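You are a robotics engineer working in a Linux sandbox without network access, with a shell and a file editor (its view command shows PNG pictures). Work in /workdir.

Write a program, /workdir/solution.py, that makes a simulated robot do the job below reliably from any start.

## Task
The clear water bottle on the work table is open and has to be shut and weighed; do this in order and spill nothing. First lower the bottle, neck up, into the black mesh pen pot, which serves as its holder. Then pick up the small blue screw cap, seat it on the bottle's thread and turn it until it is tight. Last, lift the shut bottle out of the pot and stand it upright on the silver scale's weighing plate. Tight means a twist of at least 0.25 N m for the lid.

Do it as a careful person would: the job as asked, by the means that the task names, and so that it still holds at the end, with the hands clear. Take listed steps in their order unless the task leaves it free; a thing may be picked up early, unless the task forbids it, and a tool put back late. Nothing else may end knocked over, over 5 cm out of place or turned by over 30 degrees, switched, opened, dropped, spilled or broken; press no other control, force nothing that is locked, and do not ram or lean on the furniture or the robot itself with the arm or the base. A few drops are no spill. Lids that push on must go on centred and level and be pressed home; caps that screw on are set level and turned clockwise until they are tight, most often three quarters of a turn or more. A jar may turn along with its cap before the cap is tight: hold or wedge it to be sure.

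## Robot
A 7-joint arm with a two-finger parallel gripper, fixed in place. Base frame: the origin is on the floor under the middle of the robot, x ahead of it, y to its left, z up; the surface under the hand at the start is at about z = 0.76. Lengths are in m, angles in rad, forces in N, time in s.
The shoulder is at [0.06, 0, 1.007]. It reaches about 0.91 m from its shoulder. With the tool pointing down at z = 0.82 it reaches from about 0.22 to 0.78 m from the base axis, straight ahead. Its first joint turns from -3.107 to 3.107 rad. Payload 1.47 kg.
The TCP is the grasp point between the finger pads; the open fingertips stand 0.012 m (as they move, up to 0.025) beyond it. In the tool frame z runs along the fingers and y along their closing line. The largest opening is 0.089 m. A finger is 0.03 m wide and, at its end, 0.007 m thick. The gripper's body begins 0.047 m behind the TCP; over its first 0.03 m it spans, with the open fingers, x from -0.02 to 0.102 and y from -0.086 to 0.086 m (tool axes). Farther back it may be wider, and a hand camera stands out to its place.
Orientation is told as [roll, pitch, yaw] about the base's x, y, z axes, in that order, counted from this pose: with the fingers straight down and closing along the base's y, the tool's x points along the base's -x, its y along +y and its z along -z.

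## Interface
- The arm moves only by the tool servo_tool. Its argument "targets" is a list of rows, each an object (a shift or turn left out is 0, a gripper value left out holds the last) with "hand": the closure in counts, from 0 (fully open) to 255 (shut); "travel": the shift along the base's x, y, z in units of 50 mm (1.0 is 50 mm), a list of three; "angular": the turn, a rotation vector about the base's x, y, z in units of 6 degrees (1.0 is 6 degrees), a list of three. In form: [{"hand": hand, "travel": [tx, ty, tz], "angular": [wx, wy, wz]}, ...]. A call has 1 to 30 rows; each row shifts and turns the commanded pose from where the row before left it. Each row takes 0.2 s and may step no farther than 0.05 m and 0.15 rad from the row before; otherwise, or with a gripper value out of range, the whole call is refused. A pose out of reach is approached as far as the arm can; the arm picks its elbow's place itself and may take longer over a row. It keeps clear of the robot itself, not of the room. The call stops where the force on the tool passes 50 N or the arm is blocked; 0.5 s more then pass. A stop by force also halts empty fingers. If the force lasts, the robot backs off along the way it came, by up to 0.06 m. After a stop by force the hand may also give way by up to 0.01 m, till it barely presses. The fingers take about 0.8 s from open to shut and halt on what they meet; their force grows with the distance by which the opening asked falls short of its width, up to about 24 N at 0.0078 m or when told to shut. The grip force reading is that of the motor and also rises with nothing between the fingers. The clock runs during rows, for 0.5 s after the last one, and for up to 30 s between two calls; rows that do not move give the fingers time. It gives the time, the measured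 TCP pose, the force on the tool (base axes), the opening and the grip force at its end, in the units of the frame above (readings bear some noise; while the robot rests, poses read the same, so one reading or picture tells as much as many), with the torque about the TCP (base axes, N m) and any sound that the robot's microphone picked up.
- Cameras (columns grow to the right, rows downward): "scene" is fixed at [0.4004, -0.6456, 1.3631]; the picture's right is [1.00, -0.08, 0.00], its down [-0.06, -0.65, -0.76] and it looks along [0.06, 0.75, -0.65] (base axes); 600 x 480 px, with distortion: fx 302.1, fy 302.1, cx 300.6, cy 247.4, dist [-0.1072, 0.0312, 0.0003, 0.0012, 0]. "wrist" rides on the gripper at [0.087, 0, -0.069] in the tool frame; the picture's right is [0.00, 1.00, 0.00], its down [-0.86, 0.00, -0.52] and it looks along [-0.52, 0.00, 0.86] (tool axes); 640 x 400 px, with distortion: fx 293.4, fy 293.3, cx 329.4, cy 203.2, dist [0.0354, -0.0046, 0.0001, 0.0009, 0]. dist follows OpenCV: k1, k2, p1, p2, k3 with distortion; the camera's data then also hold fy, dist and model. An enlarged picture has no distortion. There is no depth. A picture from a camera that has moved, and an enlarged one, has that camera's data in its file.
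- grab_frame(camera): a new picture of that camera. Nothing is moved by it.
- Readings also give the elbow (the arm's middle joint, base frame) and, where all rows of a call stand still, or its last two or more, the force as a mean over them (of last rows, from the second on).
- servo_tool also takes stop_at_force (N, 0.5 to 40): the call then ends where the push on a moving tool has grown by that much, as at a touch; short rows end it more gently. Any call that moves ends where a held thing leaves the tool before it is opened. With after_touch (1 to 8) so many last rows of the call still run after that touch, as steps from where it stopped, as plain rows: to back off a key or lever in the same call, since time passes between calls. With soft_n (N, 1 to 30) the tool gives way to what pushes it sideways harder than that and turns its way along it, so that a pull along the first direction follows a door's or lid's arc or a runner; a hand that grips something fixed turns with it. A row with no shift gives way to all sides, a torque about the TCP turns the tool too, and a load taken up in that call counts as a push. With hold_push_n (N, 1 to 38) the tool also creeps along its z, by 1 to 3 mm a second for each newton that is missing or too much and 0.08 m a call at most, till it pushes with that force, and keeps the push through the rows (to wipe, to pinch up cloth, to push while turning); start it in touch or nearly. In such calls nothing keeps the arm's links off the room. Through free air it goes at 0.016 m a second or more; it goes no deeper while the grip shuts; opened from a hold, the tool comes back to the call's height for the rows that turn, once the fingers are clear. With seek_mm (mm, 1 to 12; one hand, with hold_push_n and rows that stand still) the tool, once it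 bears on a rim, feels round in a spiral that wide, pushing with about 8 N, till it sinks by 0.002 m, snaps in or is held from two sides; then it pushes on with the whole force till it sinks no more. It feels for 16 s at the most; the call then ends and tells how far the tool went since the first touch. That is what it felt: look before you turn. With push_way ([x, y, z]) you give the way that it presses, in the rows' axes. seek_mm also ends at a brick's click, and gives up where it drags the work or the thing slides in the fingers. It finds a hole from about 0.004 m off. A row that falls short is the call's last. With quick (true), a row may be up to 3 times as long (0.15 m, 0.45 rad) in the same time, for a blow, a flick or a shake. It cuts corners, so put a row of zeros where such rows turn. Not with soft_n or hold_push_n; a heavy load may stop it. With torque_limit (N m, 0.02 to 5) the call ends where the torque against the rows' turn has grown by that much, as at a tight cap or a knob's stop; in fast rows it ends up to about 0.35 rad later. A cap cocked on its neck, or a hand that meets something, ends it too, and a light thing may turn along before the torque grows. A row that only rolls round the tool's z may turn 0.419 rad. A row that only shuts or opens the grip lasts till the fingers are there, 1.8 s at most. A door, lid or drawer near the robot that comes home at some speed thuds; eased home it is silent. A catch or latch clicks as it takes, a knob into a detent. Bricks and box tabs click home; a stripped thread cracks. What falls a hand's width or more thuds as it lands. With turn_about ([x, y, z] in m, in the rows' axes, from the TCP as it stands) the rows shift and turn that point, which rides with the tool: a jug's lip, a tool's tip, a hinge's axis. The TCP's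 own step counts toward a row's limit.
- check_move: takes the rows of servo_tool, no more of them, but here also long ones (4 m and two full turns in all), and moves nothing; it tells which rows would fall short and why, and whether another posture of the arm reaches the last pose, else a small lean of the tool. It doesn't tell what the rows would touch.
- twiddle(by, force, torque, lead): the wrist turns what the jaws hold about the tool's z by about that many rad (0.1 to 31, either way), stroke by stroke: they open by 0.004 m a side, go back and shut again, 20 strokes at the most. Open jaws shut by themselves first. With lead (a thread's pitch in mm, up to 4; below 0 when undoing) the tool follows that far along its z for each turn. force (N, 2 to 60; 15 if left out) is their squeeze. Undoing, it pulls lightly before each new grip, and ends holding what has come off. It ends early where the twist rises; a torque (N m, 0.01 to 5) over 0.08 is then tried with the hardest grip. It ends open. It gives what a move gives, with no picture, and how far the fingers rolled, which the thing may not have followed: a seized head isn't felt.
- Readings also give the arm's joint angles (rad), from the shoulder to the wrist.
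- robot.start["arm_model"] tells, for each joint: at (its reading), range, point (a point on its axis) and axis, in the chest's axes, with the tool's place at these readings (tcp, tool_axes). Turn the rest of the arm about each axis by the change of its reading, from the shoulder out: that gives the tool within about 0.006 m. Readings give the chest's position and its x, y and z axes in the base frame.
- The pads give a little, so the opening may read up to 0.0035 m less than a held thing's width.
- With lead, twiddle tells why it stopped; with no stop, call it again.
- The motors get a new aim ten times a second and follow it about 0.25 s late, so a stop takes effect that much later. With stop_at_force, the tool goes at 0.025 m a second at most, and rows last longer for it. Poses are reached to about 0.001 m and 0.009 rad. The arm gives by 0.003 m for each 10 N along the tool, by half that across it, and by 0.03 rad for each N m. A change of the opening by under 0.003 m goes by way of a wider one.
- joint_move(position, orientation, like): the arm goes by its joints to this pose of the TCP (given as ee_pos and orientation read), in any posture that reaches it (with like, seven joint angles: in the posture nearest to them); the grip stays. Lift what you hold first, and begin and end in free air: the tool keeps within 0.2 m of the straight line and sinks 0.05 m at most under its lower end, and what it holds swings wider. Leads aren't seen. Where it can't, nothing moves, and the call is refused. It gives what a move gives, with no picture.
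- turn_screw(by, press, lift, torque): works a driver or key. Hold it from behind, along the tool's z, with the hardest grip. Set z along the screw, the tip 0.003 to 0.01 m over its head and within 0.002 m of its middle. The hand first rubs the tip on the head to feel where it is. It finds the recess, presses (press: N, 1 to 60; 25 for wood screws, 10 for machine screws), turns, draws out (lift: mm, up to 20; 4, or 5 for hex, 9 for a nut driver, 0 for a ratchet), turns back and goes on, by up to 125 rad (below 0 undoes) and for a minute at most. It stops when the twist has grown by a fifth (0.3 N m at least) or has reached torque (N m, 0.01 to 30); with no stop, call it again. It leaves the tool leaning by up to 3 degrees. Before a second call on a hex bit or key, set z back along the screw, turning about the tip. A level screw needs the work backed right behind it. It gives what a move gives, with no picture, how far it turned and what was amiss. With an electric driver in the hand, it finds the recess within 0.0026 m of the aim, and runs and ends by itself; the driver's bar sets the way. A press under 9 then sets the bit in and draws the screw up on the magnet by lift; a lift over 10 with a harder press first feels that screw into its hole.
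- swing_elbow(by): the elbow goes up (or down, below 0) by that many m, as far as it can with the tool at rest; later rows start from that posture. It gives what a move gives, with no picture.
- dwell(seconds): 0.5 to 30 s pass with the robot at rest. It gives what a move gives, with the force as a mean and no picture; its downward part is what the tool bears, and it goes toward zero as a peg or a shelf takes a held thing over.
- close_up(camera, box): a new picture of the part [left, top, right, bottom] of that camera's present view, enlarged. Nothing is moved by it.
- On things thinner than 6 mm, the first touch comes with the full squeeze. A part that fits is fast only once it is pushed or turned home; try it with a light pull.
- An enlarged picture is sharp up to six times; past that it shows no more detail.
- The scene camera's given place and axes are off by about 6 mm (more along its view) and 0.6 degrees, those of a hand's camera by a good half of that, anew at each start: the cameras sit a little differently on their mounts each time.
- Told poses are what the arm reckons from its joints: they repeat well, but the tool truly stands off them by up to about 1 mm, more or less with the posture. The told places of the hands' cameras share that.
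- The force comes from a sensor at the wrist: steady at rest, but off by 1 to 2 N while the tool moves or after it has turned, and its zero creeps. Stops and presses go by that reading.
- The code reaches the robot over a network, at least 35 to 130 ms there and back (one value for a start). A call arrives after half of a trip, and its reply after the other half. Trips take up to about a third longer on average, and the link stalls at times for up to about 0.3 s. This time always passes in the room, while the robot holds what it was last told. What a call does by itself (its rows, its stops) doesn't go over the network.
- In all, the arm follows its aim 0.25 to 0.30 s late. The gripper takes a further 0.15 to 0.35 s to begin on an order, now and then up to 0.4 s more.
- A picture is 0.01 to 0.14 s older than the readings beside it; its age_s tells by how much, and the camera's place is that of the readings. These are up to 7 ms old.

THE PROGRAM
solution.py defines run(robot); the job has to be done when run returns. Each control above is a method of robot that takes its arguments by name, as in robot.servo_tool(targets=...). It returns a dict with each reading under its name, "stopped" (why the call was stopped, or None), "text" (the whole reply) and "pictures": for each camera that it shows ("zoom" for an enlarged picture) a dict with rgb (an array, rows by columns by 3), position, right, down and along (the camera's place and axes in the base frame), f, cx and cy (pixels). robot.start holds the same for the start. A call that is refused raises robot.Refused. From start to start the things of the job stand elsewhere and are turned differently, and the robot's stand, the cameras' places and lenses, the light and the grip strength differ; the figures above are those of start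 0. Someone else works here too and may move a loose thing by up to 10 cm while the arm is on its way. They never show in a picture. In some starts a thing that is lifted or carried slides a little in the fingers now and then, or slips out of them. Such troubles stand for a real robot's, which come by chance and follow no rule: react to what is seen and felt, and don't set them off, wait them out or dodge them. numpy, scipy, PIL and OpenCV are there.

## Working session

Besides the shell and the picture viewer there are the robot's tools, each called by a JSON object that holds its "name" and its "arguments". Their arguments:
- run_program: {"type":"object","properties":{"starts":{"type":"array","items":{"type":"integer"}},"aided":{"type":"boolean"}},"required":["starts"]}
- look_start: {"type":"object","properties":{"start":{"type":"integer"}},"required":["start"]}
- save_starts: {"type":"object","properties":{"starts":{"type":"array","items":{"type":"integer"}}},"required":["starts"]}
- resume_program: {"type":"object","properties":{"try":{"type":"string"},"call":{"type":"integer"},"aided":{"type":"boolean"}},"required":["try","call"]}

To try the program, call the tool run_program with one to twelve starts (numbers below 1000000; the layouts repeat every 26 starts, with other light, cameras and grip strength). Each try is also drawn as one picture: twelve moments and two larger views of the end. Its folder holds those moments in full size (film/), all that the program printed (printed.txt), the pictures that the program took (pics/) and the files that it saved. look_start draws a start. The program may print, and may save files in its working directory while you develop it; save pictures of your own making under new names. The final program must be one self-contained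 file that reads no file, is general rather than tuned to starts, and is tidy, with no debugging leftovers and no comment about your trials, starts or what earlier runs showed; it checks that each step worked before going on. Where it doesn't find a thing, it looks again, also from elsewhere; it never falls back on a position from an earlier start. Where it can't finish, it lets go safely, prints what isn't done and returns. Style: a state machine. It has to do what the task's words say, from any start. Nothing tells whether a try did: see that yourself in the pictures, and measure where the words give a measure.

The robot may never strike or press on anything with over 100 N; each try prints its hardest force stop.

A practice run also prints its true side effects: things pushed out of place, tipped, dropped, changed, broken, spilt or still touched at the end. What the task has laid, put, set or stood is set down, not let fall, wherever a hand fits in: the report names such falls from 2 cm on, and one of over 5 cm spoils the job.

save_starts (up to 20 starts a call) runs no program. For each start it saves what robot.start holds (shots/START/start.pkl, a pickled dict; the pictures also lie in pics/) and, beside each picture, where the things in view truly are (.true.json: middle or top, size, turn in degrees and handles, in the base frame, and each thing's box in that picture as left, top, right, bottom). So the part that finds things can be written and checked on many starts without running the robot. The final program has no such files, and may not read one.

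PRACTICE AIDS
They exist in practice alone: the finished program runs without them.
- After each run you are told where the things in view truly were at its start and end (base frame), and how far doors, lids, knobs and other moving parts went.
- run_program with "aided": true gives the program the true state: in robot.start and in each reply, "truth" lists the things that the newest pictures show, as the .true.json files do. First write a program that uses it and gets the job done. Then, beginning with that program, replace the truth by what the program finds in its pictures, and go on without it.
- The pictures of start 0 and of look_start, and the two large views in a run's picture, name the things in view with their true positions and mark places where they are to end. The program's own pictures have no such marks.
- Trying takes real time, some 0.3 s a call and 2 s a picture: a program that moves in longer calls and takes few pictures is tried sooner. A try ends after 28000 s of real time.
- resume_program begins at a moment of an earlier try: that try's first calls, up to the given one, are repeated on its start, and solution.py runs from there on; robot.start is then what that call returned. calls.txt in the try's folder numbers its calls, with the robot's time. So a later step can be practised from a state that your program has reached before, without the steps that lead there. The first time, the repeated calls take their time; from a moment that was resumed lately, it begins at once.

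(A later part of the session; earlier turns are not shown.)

View /workdir/v/end052.png

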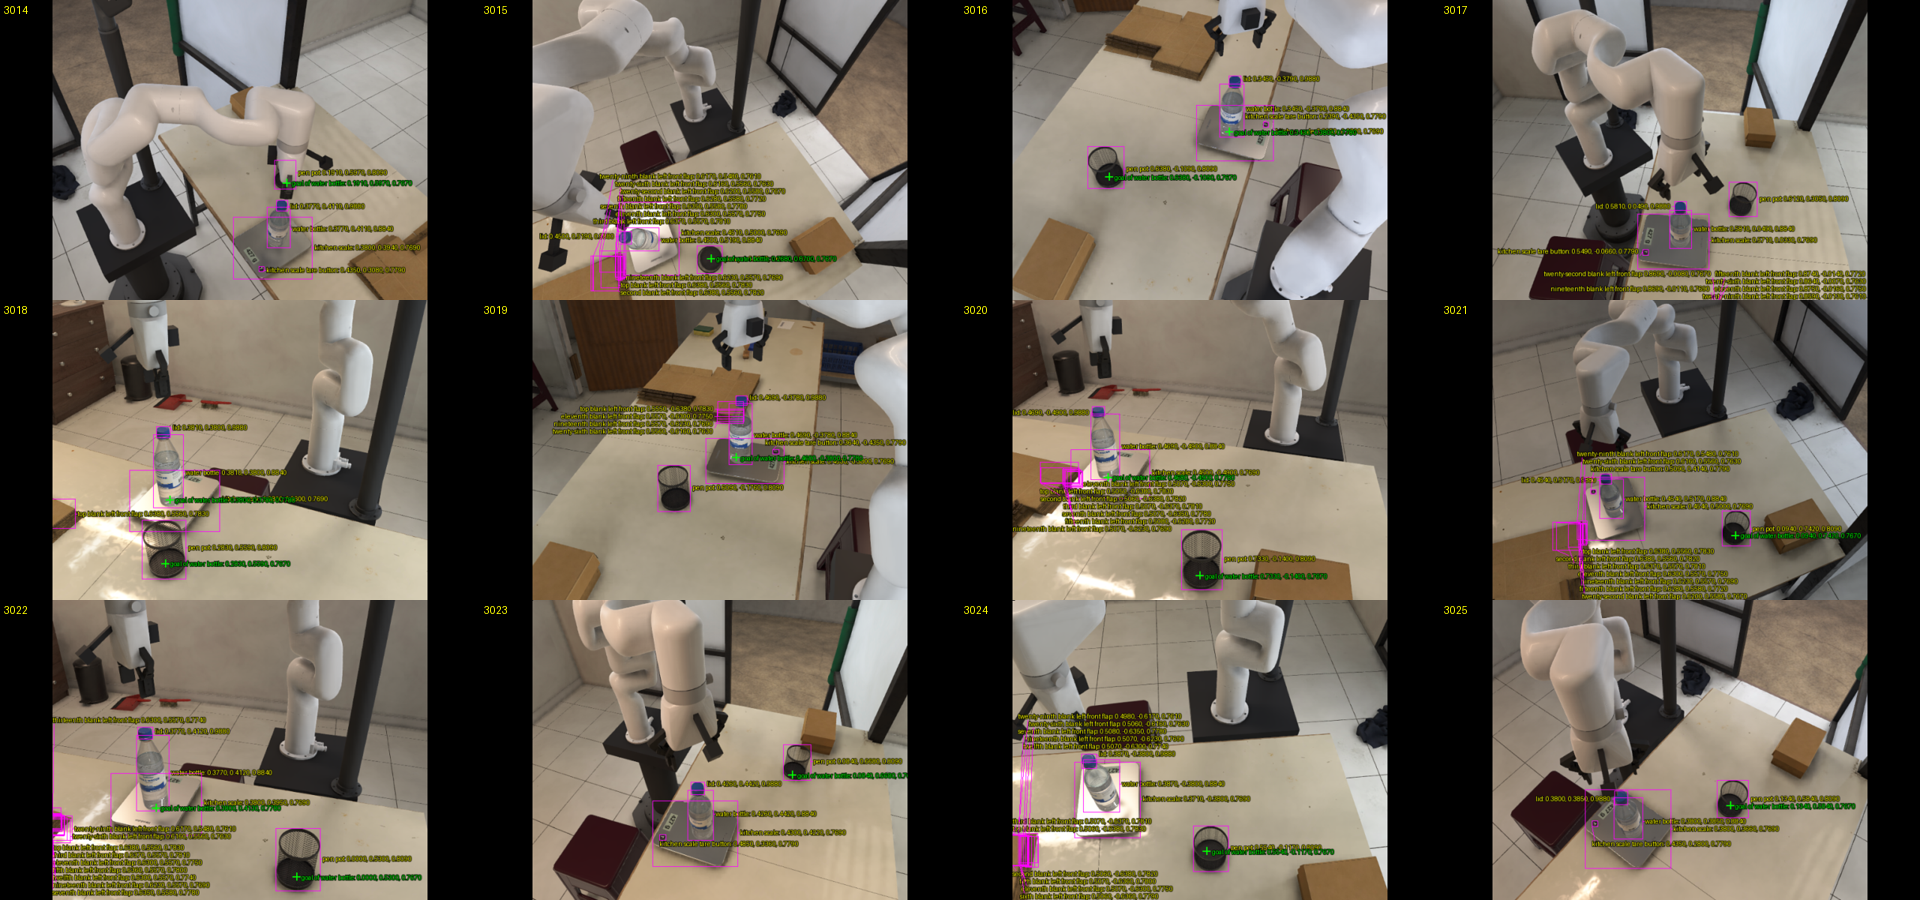

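View /workdir/runs/052_start3020/film.png

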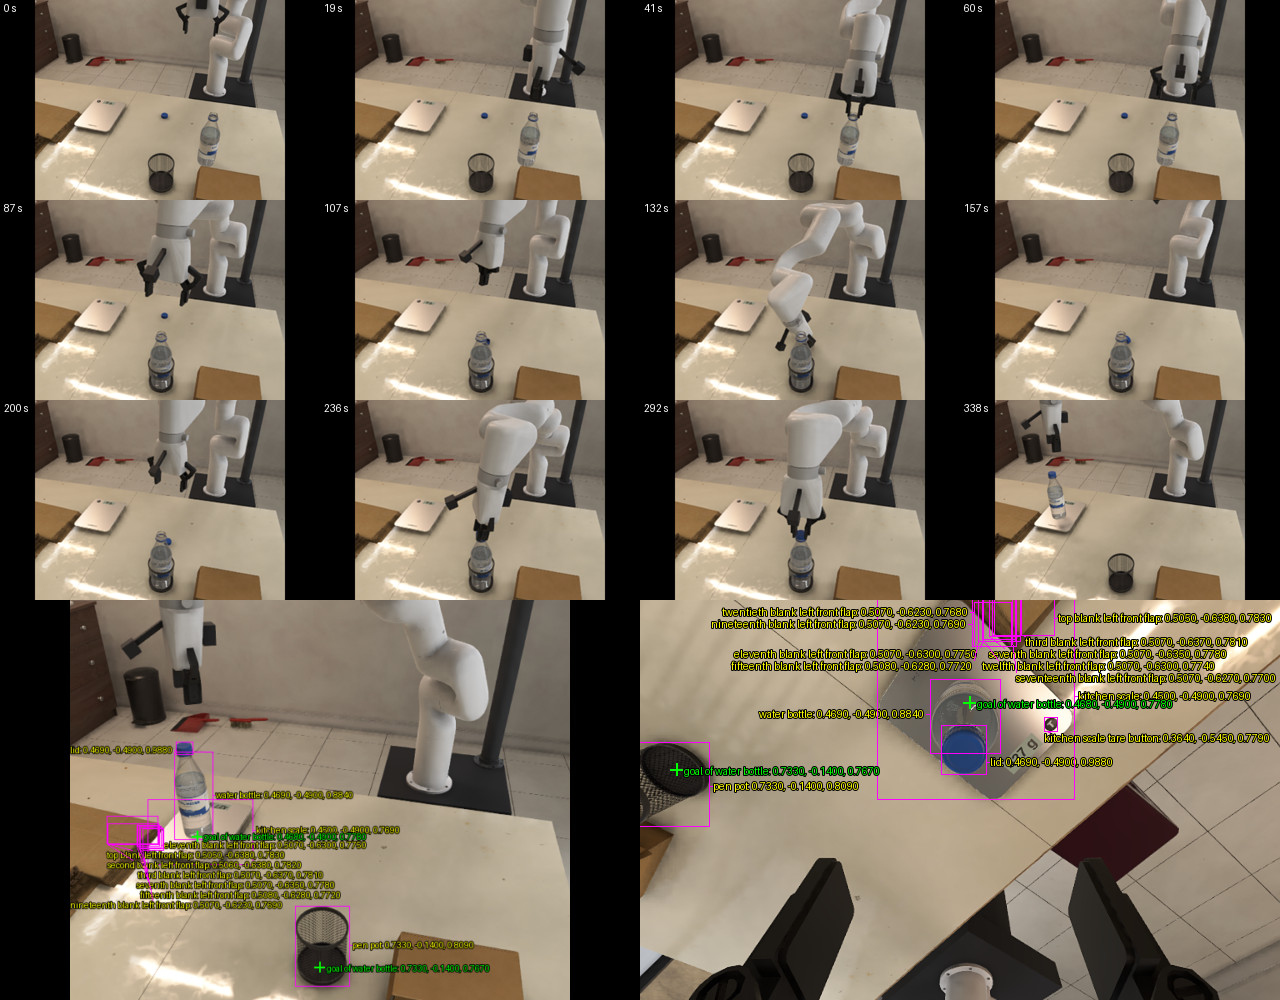

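{"name": "run_program", "arguments": {"starts": [4004,4005,4006,4007,4008,4009,4010,4011,4012,4013,4026,4027], "aided": false}}

```text
start 4004: the program ran to its end; ended at 190 s after 135 calls; force stops 0; side effects: none; picture: runs/053_start4004/film.png
truly, at the start (base frame, m): water bottle middle [0.528, 0.033, 0.866], turned -120.0 degrees; pen pot middle [0.628, -0.111, 0.809], turned -57.0 degrees; kitchen scale pan top [0.343, -0.38, 0.778], turned -90.0 degrees; kraft box lid lip middle [0.572, 0.18, 0.824], turned to 79.0 degrees (shut 90.0, open 0.0); kraft box lid middle [0.634, 0.18, 0.843], turned to 90.6 degrees (shut 90.0, open 0.0); kraft box front wall middle [0.578, 0.18, 0.801], turned to 90.5 degrees (shut 90.0, open 0.0); kraft box right lid flap middle [0.634, 0.088, 0.827], turned to 77.0 degrees (shut 90.0, open 0.0); kraft box left lid flap middle [0.634, 0.272, 0.827], turned to 77.0 degrees (shut 90.0, open 0.0); kraft box right side wall middle [0.635, 0.094, 0.801], turned to 90.0 degrees (shut 90.0, open 0.0)
truly, at the end (base frame, m): water bottle middle [0.345, -0.38, 0.884], turned 173.0 degrees; pen pot middle [0.63, -0.11, 0.809], turned -60.0 degrees; kitchen scale pan top [0.343, -0.38, 0.778], turned -90.0 degrees; lid middle [0.345, -0.38, 0.988], turned 43.0 degrees; kitchen scale middle [0.325, -0.38, 0.769], turned -90.0 degrees; kitchen scale tare button middle [0.239, -0.435, 0.779], slid to -0.0 (shut 0.0, open 0.002)
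truly, parts that move: kraft box lid lip turns from 90 (shut) to 0 (open) degrees: 79 at the start, 79 to 79 on the way, 79 at the end; kraft box lid turns from 90 (shut) to 0 (open) degrees: 90.6 at the start, 90.6 to 90.6 on the way, 90.6 at the end; kraft box front wall turns from 90 (shut) to 0 (open) degrees: 90.5 at the start, 90.5 to 90.5 on the way, 90.5 at the end; kraft box right lid flap turns from 90 (shut) to 0 (open) degrees: 77 at the start, 77 to 77 on the way, 77 at the end; kraft box left lid flap turns from 90 (shut) to 0 (open) degrees: 77 at the start, 77 to 77 on the way, 77 at the end; kraft box right side wall turns from 90 (shut) to 0 (open) degrees: 90 at the start, 90 to 90 on the way, 90 at the end; kraft box right lip tab turns from 90 (shut) to 0 (open) degrees: 90 at the start, 90 to 90 on the way, 90 at the end; kraft box right front flap turns from 90 (shut) to 0 (open) degrees: 90 at the start, 90 to 90 on the way, 90 at the end
Done: the bottle is shut tight and stands on the scale.

start 4005: the program ran to its end; ended at 183 s after 135 calls; force stops 0; side effects: none; picture: runs/053_start4005/film.png
truly, at the start (base frame, m): water bottle middle [0.355, 0.449, 0.866], turned 13.0 degrees; pen pot middle [0.61, 0.304, 0.809], turned -59.0 degrees; kitchen scale pan top [0.583, 0.046, 0.778], turned -45.0 degrees; kitchen scale middle [0.571, 0.033, 0.769], turned -45.0 degrees; kitchen scale tare button middle [0.549, -0.066, 0.779], slid to -0.0 (shut 0.0, open 0.002); lid middle [0.323, 0.182, 0.766], turned -45.0 degrees
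truly, at the end (base frame, m): water bottle middle [0.583, 0.047, 0.884], turned -50.0 degrees; pen pot middle [0.612, 0.304, 0.809], turned -62.0 degrees; kitchen scale pan top [0.583, 0.046, 0.778], turned -45.0 degrees; lid middle [0.583, 0.047, 0.988], turned 82.0 degrees; kitchen scale middle [0.571, 0.033, 0.769], turned -45.0 degrees; kitchen scale tare button middle [0.549, -0.066, 0.779], slid to -0.0 (shut 0.0, open 0.002); top blank left front flap middle [0.879, -0.023, 0.783], turned to -0.0 degrees (shut 90.0, open 0.0); eleventh blank left front flap middle [0.875, -0.016, 0.775], turned to -0.0 degrees (shut 90.0, open 0.0); twenty-ninth blank left front flap middle [0.859, -0.013, 0.761], turned to 0.0 degrees (shut 90.0, open 0.0); nineteenth blank left front flap middle [0.869, -0.011, 0.769], turned to -0.0 degrees (shut 90.0, open 0.0); twenty-sixth blank left front flap middle [0.864, -0.007, 0.763], turned to 0.0 degrees (shut 90.0, open 0.0); twenty-second blank left front flap middle [0.869, -0.008, 0.767], turned to -0.0 degrees (shut 90.0, open 0.0)
truly, parts that move: kitchen scale tare button slides from 0 (shut) to 2 (open) mm: -0 at the start, -0 to -0 on the way, -0 at the end; kraft box right lip tab turns from 90 (shut) to 0 (open) degrees: 90 at the start, 90 to 90 on the way, 90 at the end; kraft box lid lip turns from 90 (shut) to 0 (open) degrees: 79 at the start, 79 to 79 on the way, 79 at the end; kraft box right lid flap turns from 90 (shut) to 0 (open) degrees: 77 at the start, 77 to 77 on the way, 77 at the end; kraft box lid turns from 90 (shut) to 0 (open) degrees: 90.6 at the start, 90.6 to 90.6 on the way, 90.6 at the end; kraft box front wall turns from 90 (shut) to 0 (open) degrees: 90.5 at the start, 90.5 to 90.5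 on the way, 90.5 at the end; kraft box right side wall turns from 90 (shut) to 0 (open) degrees: 90 at the start, 90 to 90 on the way, 90 at the end; kraft box left lid flap turns from 90 (shut) to 0 (open) degrees: 77 at the start, 77 to 77 on the way, 77 at the end
Done: the bottle is shut tight and stands on the scale.

start 4006: the program ran to its end; ended at 184 s after 144 calls; force stops 0; side effects: none; picture: runs/053_start4006/film.png
truly, at the start (base frame, m): water bottle middle [0.06, 0.589, 0.866], turned -143.0 degrees; pen pot middle [0.283, 0.556, 0.809], turned -124.0 degrees; kitchen scale pan top [0.38, 0.378, 0.778], turned 0.0 degrees; kitchen scale tare button middle [0.435, 0.274, 0.779], slid to -0.0 (shut 0.0, open 0.002); kitchen scale middle [0.38, 0.36, 0.769], turned 0.0 degrees
truly, at the end (base frame, m): water bottle middle [0.379, 0.38, 0.884], turned 149.0 degrees; pen pot middle [0.283, 0.558, 0.809], turned -126.0 degrees; kitchen scale pan top [0.38, 0.378, 0.778], turned 0.0 degrees; lid middle [0.379, 0.38, 0.988], turned 109.0 degrees; kitchen scale middle [0.38, 0.36, 0.769], turned 0.0 degrees; kitchen scale tare button middle [0.435, 0.274, 0.779], slid to -0.0 (shut 0.0, open 0.002)
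truly, parts that move: kitchen scale tare button slides from 0 (shut) to 2 (open) mm: -0 at the start, -0 to -0 on the way, -0 at the end; kraft box right lip tab turns from 90 (shut) to 0 (open) degrees: 90 at the start, 90 to 90 on the way, 90 at the end; kraft box right lid flap turns from 90 (shut) to 0 (open) degrees: 77 at the start, 77 to 77 on the way, 77 at the end; kraft box right side wall turns from 90 (shut) to 0 (open) degrees: 90 at the start, 90 to 90 on the way, 90 at the end; kraft box lid turns from 90 (shut) to 0 (open) degrees: 90.6 at the start, 90.6 to 90.6 on the way, 90.6 at the end; kraft box lid lip turns from 90 (shut) to 0 (open) degrees: 79 at the start, 79 to 79 on the way, 79 at the end; kraft box front wall turns from 90 (shut) to 0 (open) degrees: 90.5 at the start, 90.5 to 90.5 on the way, 90.5 at the end; kraft box left lid flap turns from 90 (shut) to 0 (open) degrees: 77 at the start, 77 to 77 on the way, 77 at the end
Done: the bottle is shut tight and stands on the scale.

start 4007: the program ran to its end; ended at 182 s after 134 calls; force stops 0; side effects: none; picture: runs/053_start4007/film.png
truly, at the start (base frame, m): water bottle middle [0.584, 0.061, 0.866], turned -135.0 degrees; pen pot middle [0.607, -0.176, 0.809], turned -100.0 degrees; kitchen scale pan top [0.468, -0.38, 0.778], turned -90.0 degrees; lid middle [0.38, -0.1, 0.766], turned -90.0 degrees; kitchen scale middle [0.45, -0.38, 0.769], turned -90.0 degrees
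truly, at the end (base frame, m): water bottle middle [0.472, -0.38, 0.884], turned 160.0 degrees; pen pot middle [0.612, -0.175, 0.809], turned -107.0 degrees; kitchen scale pan top [0.468, -0.38, 0.778], turned -90.0 degrees; lid middle [0.472, -0.38, 0.988], turned 38.0 degrees; kitchen scale middle [0.45, -0.38, 0.769], turned -90.0 degrees; kitchen scale tare button middle [0.364, -0.435, 0.779], slid to -0.0 (shut 0.0, open 0.002); top blank left front flap middle [0.555, -0.638, 0.783], turned to -0.0 degrees (shut 90.0, open 0.0)
truly, parts that move: kraft box right lip tab turns from 90 (shut) to 0 (open) degrees: 90 at the start, 90 to 90 on the way, 90 at the end; kraft box lid lip turns from 90 (shut) to 0 (open) degrees: 79 at the start, 79 to 79 on the way, 79 at the end; kraft box right lid flap turns from 90 (shut) to 0 (open) degrees: 77 at the start, 77 to 77 on the way, 77 at the end; kraft box lid turns from 90 (shut) to 0 (open) degrees: 90.6 at the start, 90.6 to 90.6 on the way, 90.6 at the end; kraft box front wall turns from 90 (shut) to 0 (open) degrees: 90.5 at the start, 90.5 to 90.5 on the way, 90.5 at the end; kraft box right side wall turns from 90 (shut) to 0 (open) degrees: 90 at the start, 90 to 90 on the way, 90 at the end; kraft box left lip tab turns from 90 (shut) to 0 (open) degrees: 90 at the start, 90 to 90 on the way, 90 at the end; kraft box left lid flap turns from 90 (shut) to 0 (open) degrees: 77 at the start, 77 to 77 on the way, 77 at the end
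Done: the bottle is shut tight and stands on the scale.

start 4008: the program ran to its end; ended at 208 s after 143 calls; force stops 0; side effects: none; picture: runs/053_start4008/film.png
truly, at the start (base frame, m): water bottle middle [0.6, -0.003, 0.866], turned 159.0 degrees; pen pot middle [0.732, -0.139, 0.809], turned 145.0 degrees; kitchen scale pan top [0.468, -0.49, 0.778], turned -90.0 degrees; lid middle [0.38, -0.21, 0.766], turned -90.0 degrees
truly, at the end (base frame, m): water bottle middle [0.471, -0.49, 0.884], turned 99.0 degrees; pen pot middle [0.733, -0.139, 0.809], turned 143.0 degrees; lid middle [0.471, -0.49, 0.988], turned 33.0 degrees; kitchen scale middle [0.45, -0.49, 0.769], turned -90.0 degrees; kitchen scale tare button middle [0.364, -0.545, 0.779], slid to -0.0 (shut 0.0, open 0.002); top blank left front flap middle [0.505, -0.638, 0.783], turned to -0.0 degrees (shut 90.0, open 0.0); second blank left front flap middle [0.506, -0.638, 0.782], turned to -0.0 degrees (shut 90.0, open 0.0); third blank left front flap middle [0.507, -0.637, 0.781], turned to -0.0 degrees (shut 90.0, open 0.0); seventh blank left front flap middle [0.507, -0.635, 0.778], turned to -0.0 degrees (shut 90.0, open 0.0); eleventh blank left front flap middle [0.507, -0.63, 0.775], turned to -0.0 degrees (shut 90.0, open 0.0); fifteenth blank left front flap middle [0.508, -0.628, 0.772], turned to -0.0 degrees (shut 90.0, open 0.0); sixteenth blank left front flap middle [0.507, -0.628, 0.771], turned to -0.0 degrees (shut 90.0, open 0.0); nineteenth blank left front flap middle [0.507, -0.623, 0.769], turned to -0.0 degrees (shut 90.0, open 0.0); twentieth blank left front flap middle [0.507, -0.623, 0.768], turned to -0.0 degrees (shut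 90.0, open 0.0); twenty-second blank left front flap middle [0.508, -0.62, 0.767], turned to -0.0 degrees (shut 90.0, open 0.0); twenty-sixth blank left front flap middle [0.506, -0.616, 0.763], turned to 0.0 degrees (shut 90.0, open 0.0)
truly, parts that move: kraft box lid lip turns from 90 (shut) to 0 (open) degrees: 79 at the start, 79 to 79 on the way, 79 at the end; kraft box lid turns from 90 (shut) to 0 (open) degrees: 90.6 at the start, 90.6 to 90.6 on the way, 90.6 at the end; kraft box right lid flap turns from 90 (shut) to 0 (open) degrees: 77 at the start, 77 to 77 on the way, 77 at the end; kraft box front wall turns from 90 (shut) to 0 (open) degrees: 90.5 at the start, 90.5 to 90.5 on the way, 90.5 at the end; kraft box right side wall turns from 90 (shut) to 0 (open) degrees: 90 at the start, 90 to 90 on the way, 90 at the end; kraft box left lid flap turns from 90 (shut) to 0 (open) degrees: 77 at the start, 77 to 77 on the way, 77 at the end; kraft box back wall turns from 90 (shut) to 0 (open) degrees: 90.1 at the start, 90.1 to 90.1 on the way, 90.1 at the end; kraft box left lip tab turns from 90 (shut) to 0 (open) degrees: 90 at the start, 90 to 90 on the way, 90 at the end
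Done: the bottle is shut tight and stands on the scale.

start 4009: the program ran to its end; ended at 301 s after 221 calls; force stops 0; side effects: none; picture: runs/053_start4009/film.png
truly, at the start (base frame, m): water bottle middle [0.025, 0.626, 0.866], turned 108.0 degrees; pen pot middle [0.094, 0.74, 0.809], turned 76.0 degrees; kitchen scale pan top [0.454, 0.518, 0.778], turned 0.0 degrees
truly, at the end (base frame, m): water bottle middle [0.452, 0.518, 0.884], turned 55.0 degrees; pen pot middle [0.094, 0.741, 0.809], turned 73.0 degrees; lid middle [0.452, 0.518, 0.988], turned 115.0 degrees; kitchen scale middle [0.454, 0.5, 0.769], turned 0.0 degrees; kitchen scale tare button middle [0.509, 0.414, 0.779], slid to -0.0 (shut 0.0, open 0.002); top blank left front flap middle [0.638, 0.556, 0.783], turned to -0.0 degrees (shut 90.0, open 0.0); second blank left front flap middle [0.638, 0.556, 0.782], turned to -0.0 degrees (shut 90.0, open 0.0); third blank left front flap middle [0.637, 0.557, 0.781], turned to -0.0 degrees (shut 90.0, open 0.0); seventh blank left front flap middle [0.635, 0.558, 0.778], turned to -0.0 degrees (shut 90.0, open 0.0); eleventh blank left front flap middle [0.63, 0.557, 0.775], turned to -0.0 degrees (shut 90.0, open 0.0); nineteenth blank left front flap middle [0.623, 0.557, 0.769], turned to -0.0 degrees (shut 90.0, open 0.0); fifteenth blank left front flap middle [0.628, 0.558, 0.772], turned to -0.0 degrees (shut 90.0, open 0.0); twenty-second blank left front flap middle [0.62, 0.558, 0.767], turned to -0.0 degrees (shut 90.0, open 0.0); twenty-sixth blank left front flap middle [0.616, 0.556, 0.763], turned to 0.0 degrees (shut 90.0, open 0.0); twenty-seventh blank left front flap middle [0.616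, 0.556, 0.763], turned to 0.0 degrees (shut 90.0, open 0.0); twenty-ninth blank left front flap middle [0.617, 0.548, 0.761], turned to 0.0 degrees (shut 90.0, open 0.0)
truly, parts that move: kraft box right lip tab turns from 90 (shut) to 0 (open) degrees: 90 at the start, 90 to 90 on the way, 90 at the end; kraft box lid lip turns from 90 (shut) to 0 (open) degrees: 79 at the start, 79 to 79 on the way, 79 at the end; kraft box right lid flap turns from 90 (shut) to 0 (open) degrees: 77 at the start, 77 to 77 on the way, 77 at the end; kraft box lid turns from 90 (shut) to 0 (open) degrees: 90.6 at the start, 90.6 to 90.6 on the way, 90.6 at the end; kraft box front wall turns from 90 (shut) to 0 (open) degrees: 90.5 at the start, 90.5 to 90.5 on the way, 90.5 at the end; kraft box right side wall turns from 90 (shut) to 0 (open) degrees: 90 at the start, 90 to 90 on the way, 90 at the end; kraft box left lid flap turns from 90 (shut) to 0 (open) degrees: 77 at the start, 77 to 77 on the way, 77 at the end; kraft box back wall turns from 90 (shut) to 0 (open) degrees: 90.1 at the start, 90.1 to 90.1 on the way, 90.1 at the end
take_cap: stopped in row 1: the held thing left the tool; the commanded pose is now the measured one
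tip_cap: stopped in row 3: the arm was blocked (arm near the robot's body); the commanded pose is now the measured one
Done: the bottle is shut tight and stands on the scale.

start 4010: the program ran to its end; ended at 218 s after 156 calls; force stops 0; side effects: none; picture: runs/053_start4010/film.png
truly, at the start (base frame, m): water bottle middle [0.171, 0.519, 0.866], turned -112.0 degrees; pen pot middle [-0.001, 0.528, 0.809], turned -147.0 degrees; kitchen scale pan top [0.38, 0.413, 0.778], turned 0.0 degrees; kitchen scale middle [0.38, 0.395, 0.769], turned 0.0 degrees; kitchen scale tare button middle [0.435, 0.309, 0.779], slid to -0.0 (shut 0.0, open 0.002); lid middle [0.1, 0.325, 0.766], turned 0.0 degrees
truly, at the end (base frame, m): water bottle middle [0.378, 0.413, 0.884], turned -161.0 degrees; pen pot middle [-0.001, 0.529, 0.809], turned -149.0 degrees; kitchen scale pan top [0.38, 0.413, 0.778], turned 0.0 degrees; lid middle [0.378, 0.413, 0.988], turned 123.0 degrees; kitchen scale middle [0.38, 0.395, 0.769], turned 0.0 degrees; kitchen scale tare button middle [0.435, 0.309, 0.779], slid to -0.0 (shut 0.0, open 0.002); top blank left front flap middle [0.638, 0.556, 0.783], turned to -0.0 degrees (shut 90.0, open 0.0); eleventh blank left front flap middle [0.63, 0.557, 0.775], turned to -0.0 degrees (shut 90.0, open 0.0); twenty-ninth blank left front flap middle [0.617, 0.548, 0.761], turned to 0.0 degrees (shut 90.0, open 0.0); nineteenth blank left front flap middle [0.623, 0.557, 0.769], turned to -0.0 degrees (shut 90.0, open 0.0); twenty-sixth blank left front flap middle [0.616, 0.556, 0.763], turned to 0.0 degrees (shut 90.0, open 0.0); fifteenth blank left front flap middle [0.628, 0.558, 0.772], turned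 to -0.0 degrees (shut 90.0, open 0.0); twenty-second blank left front flap middle [0.62, 0.558, 0.767], turned to -0.0 degrees (shut 90.0, open 0.0)
truly, parts that move: kitchen scale tare button slides from 0 (shut) to 2 (open) mm: -0 at the start, -0 to -0 on the way, -0 at the end; kraft box right lip tab turns from 90 (shut) to 0 (open) degrees: 90 at the start, 90 to 90 on the way, 90 at the end; kraft box right lid flap turns from 90 (shut) to 0 (open) degrees: 77 at the start, 77 to 77 on the way, 77 at the end; kraft box right side wall turns from 90 (shut) to 0 (open) degrees: 90 at the start, 90 to 90 on the way, 90 at the end; kraft box right front flap turns from 90 (shut) to 0 (open) degrees: 90 at the start, 90 to 90 on the way, 90 at the end; kraft box lid lip turns from 90 (shut) to 0 (open) degrees: 79 at the start, 79 to 79 on the way, 79 at the end; kraft box lid turns from 90 (shut) to 0 (open) degrees: 90.6 at the start, 90.6 to 90.6 on the way, 90.6 at the end; kraft box front wall turns from 90 (shut) to 0 (open) degrees: 90.5 at the start, 90.5 to 90.5 on the way, 90.5 at the end
take_bottle: the bottle did not come up with the hand
Done: the bottle is shut tight and stands on the scale.

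start 4011: the program ran to its end; ended at 194 s after 141 calls; force stops 0; side effects: none; picture: runs/053_start4011/film.png
truly, at the start (base frame, m): water bottle middle [0.078, 0.548, 0.866], turned 118.0 degrees; pen pot middle [0.084, 0.667, 0.809], turned 69.0 degrees; kitchen scale pan top [0.43, 0.44, 0.778], turned 0.0 degrees
truly, at the end (base frame, m): water bottle middle [0.428, 0.442, 0.884], turned 59.0 degrees; pen pot middle [0.084, 0.668, 0.809], turned 67.0 degrees; lid middle [0.428, 0.442, 0.988], turned 106.0 degrees; kitchen scale middle [0.43, 0.422, 0.769], turned 0.0 degrees; kitchen scale tare button middle [0.485, 0.336, 0.779], slid to -0.0 (shut 0.0, open 0.002); twenty-ninth blank left front flap middle [0.667, 0.598, 0.761], turned to 0.0 degrees (shut 90.0, open 0.0); twenty-sixth blank left front flap middle [0.666, 0.606, 0.763], turned to 0.0 degrees (shut 90.0, open 0.0)
truly, parts that move: kraft box right lip tab turns from 90 (shut) to 0 (open) degrees: 90 at the start, 90 to 90 on the way, 90 at the end; kraft box right lid flap turns from 90 (shut) to 0 (open) degrees: 77 at the start, 77 to 77 on the way, 77 at the end; kraft box lid lip turns from 90 (shut) to 0 (open) degrees: 79 at the start, 79 to 79 on the way, 79 at the end; kraft box right side wall turns from 90 (shut) to 0 (open) degrees: 90 at the start, 90 to 90 on the way, 90 at the end; kraft box lid turns from 90 (shut) to 0 (open) degrees: 90.6 at the start, 90.6 to 90.6 on the way, 90.6 at the end; kraft box front wall turns from 90 (shut) to 0 (open) degrees: 90.5 at the start, 90.5 to 90.5 on the way, 90.5 at the end; kraft box left lid flap turns from 90 (shut) to 0 (open) degrees: 77 at the start, 77 to 77 on the way, 77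 at the end; kraft box left lip tab turns from 90 (shut) to 0 (open) degrees: 90 at the start, 90 to 90 on the way, 90 at the end
Done: the bottle is shut tight and stands on the scale.

start 4012: the program ran to its end; ended at 179 s after 135 calls; force stops 0; side effects: none; picture: runs/053_start4012/film.png
truly, at the start (base frame, m): water bottle middle [0.564, 0.067, 0.866], turned 104.0 degrees; pen pot middle [0.552, -0.117, 0.809], turned -69.0 degrees; kitchen scale pan top [0.389, -0.38, 0.778], turned -90.0 degrees
truly, at the end (base frame, m): water bottle middle [0.39, -0.38, 0.884], turned 34.0 degrees; pen pot middle [0.553, -0.117, 0.809], turned -71.0 degrees; kitchen scale pan top [0.389, -0.38, 0.778], turned -90.0 degrees; lid middle [0.39, -0.38, 0.988], turned 39.0 degrees; kitchen scale middle [0.371, -0.38, 0.769], turned -90.0 degrees; kitchen scale tare button middle [0.285, -0.435, 0.779], slid to -0.0 (shut 0.0, open 0.002); top blank left front flap middle [0.505, -0.638, 0.783], turned to -0.0 degrees (shut 90.0, open 0.0); eleventh blank left front flap middle [0.507, -0.63, 0.775], turned to -0.0 degrees (shut 90.0, open 0.0); nineteenth blank left front flap middle [0.507, -0.623, 0.769], turned to -0.0 degrees (shut 90.0, open 0.0); twenty-sixth blank left front flap middle [0.506, -0.616, 0.763], turned to 0.0 degrees (shut 90.0, open 0.0); twenty-ninth blank left front flap middle [0.497, -0.617, 0.761], turned to 0.0 degrees (shut 90.0, open 0.0); fifteenth blank left front flap middle [0.508, -0.628, 0.772], turned to -0.0 degrees (shut 90.0, open 0.0); twenty-second blank left front flap middle [0.508, -0.62, 0.767], turned to -0.0 degrees (shut 90.0, open 0.0)
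truly, parts that move: kraft box right lip tab turns from 90 (shut) to 0 (open) degrees: 90 at the start, 90 to 90 on the way, 90 at the end; kraft box right lid flap turns from 90 (shut) to 0 (open) degrees: 77 at the start, 77 to 77 on the way, 77 at the end; kraft box lid lip turns from 90 (shut) to 0 (open) degrees: 79 at the start, 79 to 79 on the way, 79 at the end; kraft box lid turns from 90 (shut) to 0 (open) degrees: 90.6 at the start, 90.6 to 90.6 on the way, 90.6 at the end; kraft box right side wall turns from 90 (shut) to 0 (open) degrees: 90 at the start, 90 to 90 on the way, 90 at the end; kraft box front wall turns from 90 (shut) to 0 (open) degrees: 90.5 at the start, 90.5 to 90.5 on the way, 90.5 at the end; kraft box left lip tab turns from 90 (shut) to 0 (open) degrees: 90 at the start, 90 to 90 on the way, 90 at the end; kraft box left lid flap turns from 90 (shut) to 0 (open) degrees: 77 at the start, 77 to 77 on the way, 77 at the end
Done: the bottle is shut tight and stands on the scale.

start 4013: the program ran to its end; ended at 418 s after 307 calls; force stops 0; side effects: none; picture: runs/053_start4013/film.png
truly, at the start (base frame, m): water bottle middle [0.035, 0.609, 0.866], turned 89.0 degrees; pen pot middle [0.132, 0.582, 0.809], turned 88.0 degrees; kitchen scale pan top [0.38, 0.384, 0.778], turned 0.0 degrees; lid middle [0.1, 0.296, 0.766], turned 0.0 degrees; kitchen scale middle [0.38, 0.366, 0.769], turned 0.0 degrees
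truly, at the end (base frame, m): water bottle middle [0.38, 0.385, 0.884], turned 30.0 degrees; pen pot middle [0.131, 0.583, 0.809], turned 87.0 degrees; kitchen scale pan top [0.38, 0.384, 0.778], turned 0.0 degrees; lid middle [0.38, 0.385, 0.988], turned 103.0 degrees; kitchen scale middle [0.38, 0.366, 0.769], turned 0.0 degrees; kitchen scale tare button middle [0.435, 0.28, 0.779], slid to -0.0 (shut 0.0, open 0.002); top blank left front flap middle [0.638, 0.556, 0.783], turned to -0.0 degrees (shut 90.0, open 0.0)
truly, parts that move: kraft box right lid flap turns from 90 (shut) to 0 (open) degrees: 77 at the start, 77 to 77 on the way, 77 at the end; kraft box right lip tab turns from 90 (shut) to 0 (open) degrees: 90 at the start, 90 to 90 on the way, 90 at the end; kraft box right side wall turns from 90 (shut) to 0 (open) degrees: 90 at the start, 90 to 90 on the way, 90 at the end; kraft box lid turns from 90 (shut) to 0 (open) degrees: 90.6 at the start, 90.6 to 90.6 on the way, 90.6 at the end; kraft box lid lip turns from 90 (shut) to 0 (open) degrees: 79 at the start, 79 to 79 on the way, 79 at the end; kraft box front wall turns from 90 (shut) to 0 (open) degrees: 90.5 at the start, 90.5 to 90.5 on the way, 90.5 at the end; kraft box left lid flap turns from 90 (shut) to 0 (open) degrees: 77 at the start, 77 to 77 on the way, 77 at the end; kraft box right front flap turns from 90 (shut) to 0 (open) degrees: 90 at the start, 90 to 90 on the way, 90 at the end
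take_bottle: the bottle did not come up with the hand
take_cap: stopped in row 10: the held thing left the tool; the commanded pose is now the measured one
seat_cap: stopped in row 9: the held thing left the tool; the commanded pose is now the measured one
Done: the bottle is shut tight and stands on the scale.

start 4026: the program ran to its end; ended at 216 s after 155 calls; force stops 0; side effects: none; picture: runs/053_start4026/film.png
truly, at the start (base frame, m): water bottle middle [0.589, 0.051, 0.866], turned 59.0 degrees; pen pot middle [0.641, -0.119, 0.809], turned 32.0 degrees; kitchen scale pan top [0.404, -0.38, 0.778], turned -90.0 degrees; lid middle [0.316, -0.1, 0.766], turned -90.0 degrees; kitchen scale middle [0.386, -0.38, 0.769], turned -90.0 degrees
truly, at the end (base frame, m): water bottle middle [0.401, -0.375, 0.884], turned -14.0 degrees; pen pot middle [0.642, -0.119, 0.809], turned 30.0 degrees; lid middle [0.401, -0.375, 0.988], turned 33.0 degrees; kitchen scale middle [0.386, -0.38, 0.769], turned -90.0 degrees; kitchen scale tare button middle [0.3, -0.435, 0.779], slid to -0.0 (shut 0.0, open 0.002); top blank left front flap middle [0.555, -0.638, 0.783], turned to -0.0 degrees (shut 90.0, open 0.0); second blank left front flap middle [0.556, -0.638, 0.782], turned to -0.0 degrees (shut 90.0, open 0.0); third blank left front flap middle [0.557, -0.637, 0.781], turned to -0.0 degrees (shut 90.0, open 0.0); eleventh blank left front flap middle [0.557, -0.63, 0.775], turned to -0.0 degrees (shut 90.0, open 0.0); twenty-ninth blank left front flap middle [0.547, -0.617, 0.761], turned to 0.0 degrees (shut 90.0, open 0.0); nineteenth blank left front flap middle [0.557, -0.623, 0.769], turned to -0.0 degrees (shut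 90.0, open 0.0); twenty-sixth blank left front flap middle [0.556, -0.616, 0.763], turned to 0.0 degrees (shut 90.0, open 0.0); seventh blank left front flap middle [0.557, -0.635, 0.778], turned to -0.0 degrees (shut 90.0, open 0.0); fifteenth blank left front flap middle [0.558, -0.628, 0.772], turned to -0.0 degrees (shut 90.0, open 0.0); twenty-second blank left front flap middle [0.558, -0.62, 0.767], turned to -0.0 degrees (shut 90.0, open 0.0)
truly, parts that move: kraft box right lid flap turns from 90 (shut) to 0 (open) degrees: 77 at the start, 77 to 77 on the way, 77 at the end; kraft box lid lip turns from 90 (shut) to 0 (open) degrees: 79 at the start, 79 to 79 on the way, 79 at the end; kraft box lid turns from 90 (shut) to 0 (open) degrees: 90.6 at the start, 90.6 to 90.6 on the way, 90.6 at the end; kraft box right side wall turns from 90 (shut) to 0 (open) degrees: 90 at the start, 90 to 90 on the way, 90 at the end; kraft box front wall turns from 90 (shut) to 0 (open) degrees: 90.5 at the start, 90.5 to 90.5 on the way, 90.5 at the end; kraft box right back flap turns from 90 (shut) to 0 (open) degrees: 94 at the start, 94 to 94 on the way, 94 at the end; kraft box back wall turns from 90 (shut) to 0 (open) degrees: 90.1 at the start, 90.1 to 90.1 on the way, 90.1 at the end; kraft box left lid flap turns from 90 (shut) to 0 (open) degrees: 77 at the start, 77 to 77 on the way, 77 at the end
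take_bottle: stopped in row 7: the held thing left the tool; the commanded pose is now the measured one
Done: the bottle is shut tight and stands on the scale.

start 4027: the program ran to its end; ended at 186 s after 134 calls; force stops 0; side effects: none; picture: runs/053_start4027/film.png
truly, at the start (base frame, m): water bottle middle [0.58, -0.017, 0.866], turned -86.0 degrees; pen pot middle [0.576, -0.122, 0.809], turned -10.0 degrees; kitchen scale pan top [0.468, -0.44, 0.778], turned -90.0 degrees
truly, at the end (base frame, m): water bottle middle [0.468, -0.441, 0.884], turned -142.0 degrees; pen pot middle [0.577, -0.122, 0.809], turned -12.0 degrees; lid middle [0.468, -0.441, 0.988], turned 45.0 degrees; kitchen scale middle [0.45, -0.44, 0.769], turned -90.0 degrees; kitchen scale tare button middle [0.364, -0.495, 0.779], slid to -0.0 (shut 0.0, open 0.002); top blank left front flap middle [0.505, -0.638, 0.783], turned to -0.0 degrees (shut 90.0, open 0.0); third blank left front flap middle [0.507, -0.637, 0.781], turned to -0.0 degrees (shut 90.0, open 0.0); fourth blank left front flap middle [0.506, -0.637, 0.781], turned to -0.0 degrees (shut 90.0, open 0.0); sixth blank left front flap middle [0.506, -0.636, 0.779], turned to -0.0 degrees (shut 90.0, open 0.0); seventh blank left front flap middle [0.507, -0.635, 0.778], turned to -0.0 degrees (shut 90.0, open 0.0); eleventh blank left front flap middle [0.507, -0.63, 0.775], turned to -0.0 degrees (shut 90.0, open 0.0); ninth blank left front flap middle [0.507, -0.635, 0.777], turned to -0.0 degrees (shut 90.0, open 0.0); thirteenth blank left front flap middle [0.507, -0.63, 0.774], turned to -0.0 degrees (shut 90.0, open 0.0); fifteenth blank left front flap middle [0.508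, -0.628, 0.772], turned to -0.0 degrees (shut 90.0, open 0.0); nineteenth blank left front flap middle [0.507, -0.623, 0.769], turned to -0.0 degrees (shut 90.0, open 0.0); sixteenth blank left front flap middle [0.507, -0.628, 0.771], turned to -0.0 degrees (shut 90.0, open 0.0)
truly, parts that move: kraft box right lip tab turns from 90 (shut) to 0 (open) degrees: 90 at the start, 90 to 90 on the way, 90 at the end; kraft box right lid flap turns from 90 (shut) to 0 (open) degrees: 77 at the start, 77 to 77 on the way, 77 at the end; kraft box lid lip turns from 90 (shut) to 0 (open) degrees: 79 at the start, 79 to 79 on the way, 79 at the end; kraft box lid turns from 90 (shut) to 0 (open) degrees: 90.6 at the start, 90.6 to 90.6 on the way, 90.6 at the end; kraft box front wall turns from 90 (shut) to 0 (open) degrees: 90.5 at the start, 90.5 to 90.5 on the way, 90.5 at the end; kraft box right side wall turns from 90 (shut) to 0 (open) degrees: 90 at the start, 90 to 90 on the way, 90 at the end; kraft box left lid flap turns from 90 (shut) to 0 (open) degrees: 77 at the start, 77 to 77 on the way, 77 at the end; kraft box right front flap turns from 90 (shut) to 0 (open) degrees: 90 at the start, 90 to 90 on the way, 90 at the end
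Done: the bottle is shut tight and stands on the scale.
```

```bash
cd /workdir && python - <<'E'
from PIL import Image, ImageDraw
ims=[]
S=[4004,4005,4006,4007,4008,4009,4010,4011,4012,4013,4026,4027]
for s in S:
    im=Image.open(f'runs/053_start{s}/film.png').convert('RGB')
    c=im.crop((0,600,640,1000)).resize((480,300))
    ImageDraw.Draw(c).text((4,4),str(s),fill=(255,255,0))
    ims.append(c)
M=Image.new('RGB',(480*4,300*3))
for k,c in enumerate(ims): M.paste(c,(480*(k%4),300*(k//4)))
M.save('v/end053.png')
E
sed -n 50,150p runs/053_start4009/calls.txt | paste - - - - | cut -c1-200; ls runs/053_start4009/film runs/053_start4009/pics | head -120 | tr '\n' ' '
```

```text
50 64.1 s grab_frame	51 64.2 s close_up	52 65.2 s servo_tool	53 66.6 s servo_tool
54 67.7 s dwell	55 69.1 s servo_tool	56 69.1 s grab_frame	57 69.2 s close_up
58 70.7 s servo_tool	59 72.7 s servo_tool	60 73.5 s servo_tool	61 74.9 s servo_tool
62 76.3 s servo_tool	63 78.9 s servo_tool	64 80.1 s servo_tool	65 82.4 s joint_move
66 82.5 s grab_frame	67 85.2 s servo_tool	68 85.2 s grab_frame	69 88.3 s servo_tool
70 88.4 s grab_frame	71 88.5 s close_up	72 90.2 s servo_tool	73 92.2 s servo_tool
74 92.3 s grab_frame	75 92.4 s close_up	76 93.4 s servo_tool	77 95.0 s servo_tool
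78 96.6 s servo_tool	79 98.3 s servo_tool	80 99.6 s servo_tool	81 103.8 s servo_tool
82 105.2 s servo_tool	83 106.4 s servo_tool	84 107.7 s servo_tool	85 108.5 s servo_tool
86 110.2 s servo_tool	87 113.1 s servo_tool	88 114.3 s servo_tool	89 117.6 s joint_move
90 117.7 s grab_frame	91 119.5 s servo_tool	92 119.6 s grab_frame	93 122.7 s servo_tool
94 122.7 s grab_frame	95 122.8 s close_up	96 124.5 s servo_tool	97 126.5 s servo_tool
98 126.5 s grab_frame	99 126.6 s close_up	100 128.5 s servo_tool	101 130.9 s servo_tool
102 132.1 s servo_tool	103 134.0 s servo_tool	104 135.1 s servo_tool	105 139.3 s servo_tool
106 141.0 s servo_tool	107 142.4 s servo_tool	108 143.6 s servo_tool	109 146.2 s servo_tool
110 147.0 s servo_tool	111 148.5 s servo_tool	112 150.7 s servo_tool	113 151.9 s servo_tool
114 154.0 s joint_move	115 154.1 s grab_frame	116 156.0 s servo_tool	117 156.1 s grab_frame
118 159.3 s servo_tool	119 159.4 s grab_frame	120 159.5 s close_up	121 160.9 s servo_tool
122 162.9 s servo_tool	123 163.0 s grab_frame	124 163.1 s close_up	125 164.2 s servo_tool
126 165.6 s servo_tool	127 166.6 s dwell	128 168.1 s servo_tool	129 168.1 s grab_frame
130 168.2 s close_up	131 169.7 s servo_tool	132 172.7 s servo_tool	133 174.7 s servo_tool
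134 174.8 s grab_frame	135 174.9 s close_up	136 175.0 s grab_frame	137 175.1 s close_up
138 180.9 s servo_tool	139 182.1 s servo_tool	140 183.1 s servo_tool	141 183.9 s servo_tool
142 185.1 s servo_tool	143 186.2 s servo_tool	144 189.8 s servo_tool	145 191.2 s servo_tool
146 192.6 s servo_tool	147 193.7 s dwell	148 195.6 s servo_tool	149 196.6 s servo_tool
150 197.7 s dwell			
runs/053_start4009/film: 00_0s.png 01_23s.png 02_52s.png 03_69s.png 04_85s.png 05_104s.png 06_132s.png 07_156s.png 08_184s.png 09_217s.png 10_268s.png 11_301s.png  runs/053_start4009/pics: 000_scene.json 000_scene.png 000_wrist.json 000_wrist.png 002_wrist.json 002_wrist.png 005_wrist.json 005_wrist.png 007_wrist.json 007_wrist.png 008_zoom.json 008_zoom.png 011_wrist.json 011_wrist.png 012_zoom.json 012_zoom.png 014_wrist.json 014_wrist.png 015_zoom.json 015_zoom.png 018_wrist.json 018_wrist.png 019_zoom.json 019_zoom.png 021_wrist.json 021_wrist.png 022_zoom.json 022_zoom.png 024_wrist.json 024_wrist.png 025_zoom.json 025_zoom.png 028_wrist.json 028_wrist.png 029_zoom.json 029_zoom.png 040_wrist.json 040_wrist.png 041_zoom.json 041_zoom.png 050_wrist.json 050_wrist.png 051_zoom.json 051_zoom.png 052_wrist.json 052_wrist.png 054_wrist.json 054_wrist.png 055_zoom.json 055_zoom.png 059_wrist.json 059_wrist.png 060_zoom.json 060_zoom.png 066_wrist.json 066_wrist.png 067_zoom.json 067_zoom.png 078_wrist.json 078_wrist.png 081_wrist.json 081_wrist.png 083_wrist.json 083_wrist.png 084_zoom.json 084_zoom.png 088_wrist.json 088_wrist.png 089_zoom.json 089_zoom.png 108_wrist.json 108_wrist.png 110_wrist.json 110_wrist.png 112_wrist.json 112_wrist.png 113_zoom.json 113_zoom.png 117_wrist.json 117_wrist.png 118_zoom.json 118_zoom.png 137_wrist.json 137_wrist.png 140_wrist.json 140_wrist.png 142_wrist.json 142_wrist.png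 143_zoom.json 143_zoom.png 146_wrist.json 146_wrist.png 147_zoom.json 147_zoom.png 153_wrist.json 153_wrist.png 154_zoom.json 154_zoom.png 159_wrist.json 159_wrist.png 160_zoom.json 160_zoom.png 161_wrist.json 161_wrist.png 162_zoom.json 
```

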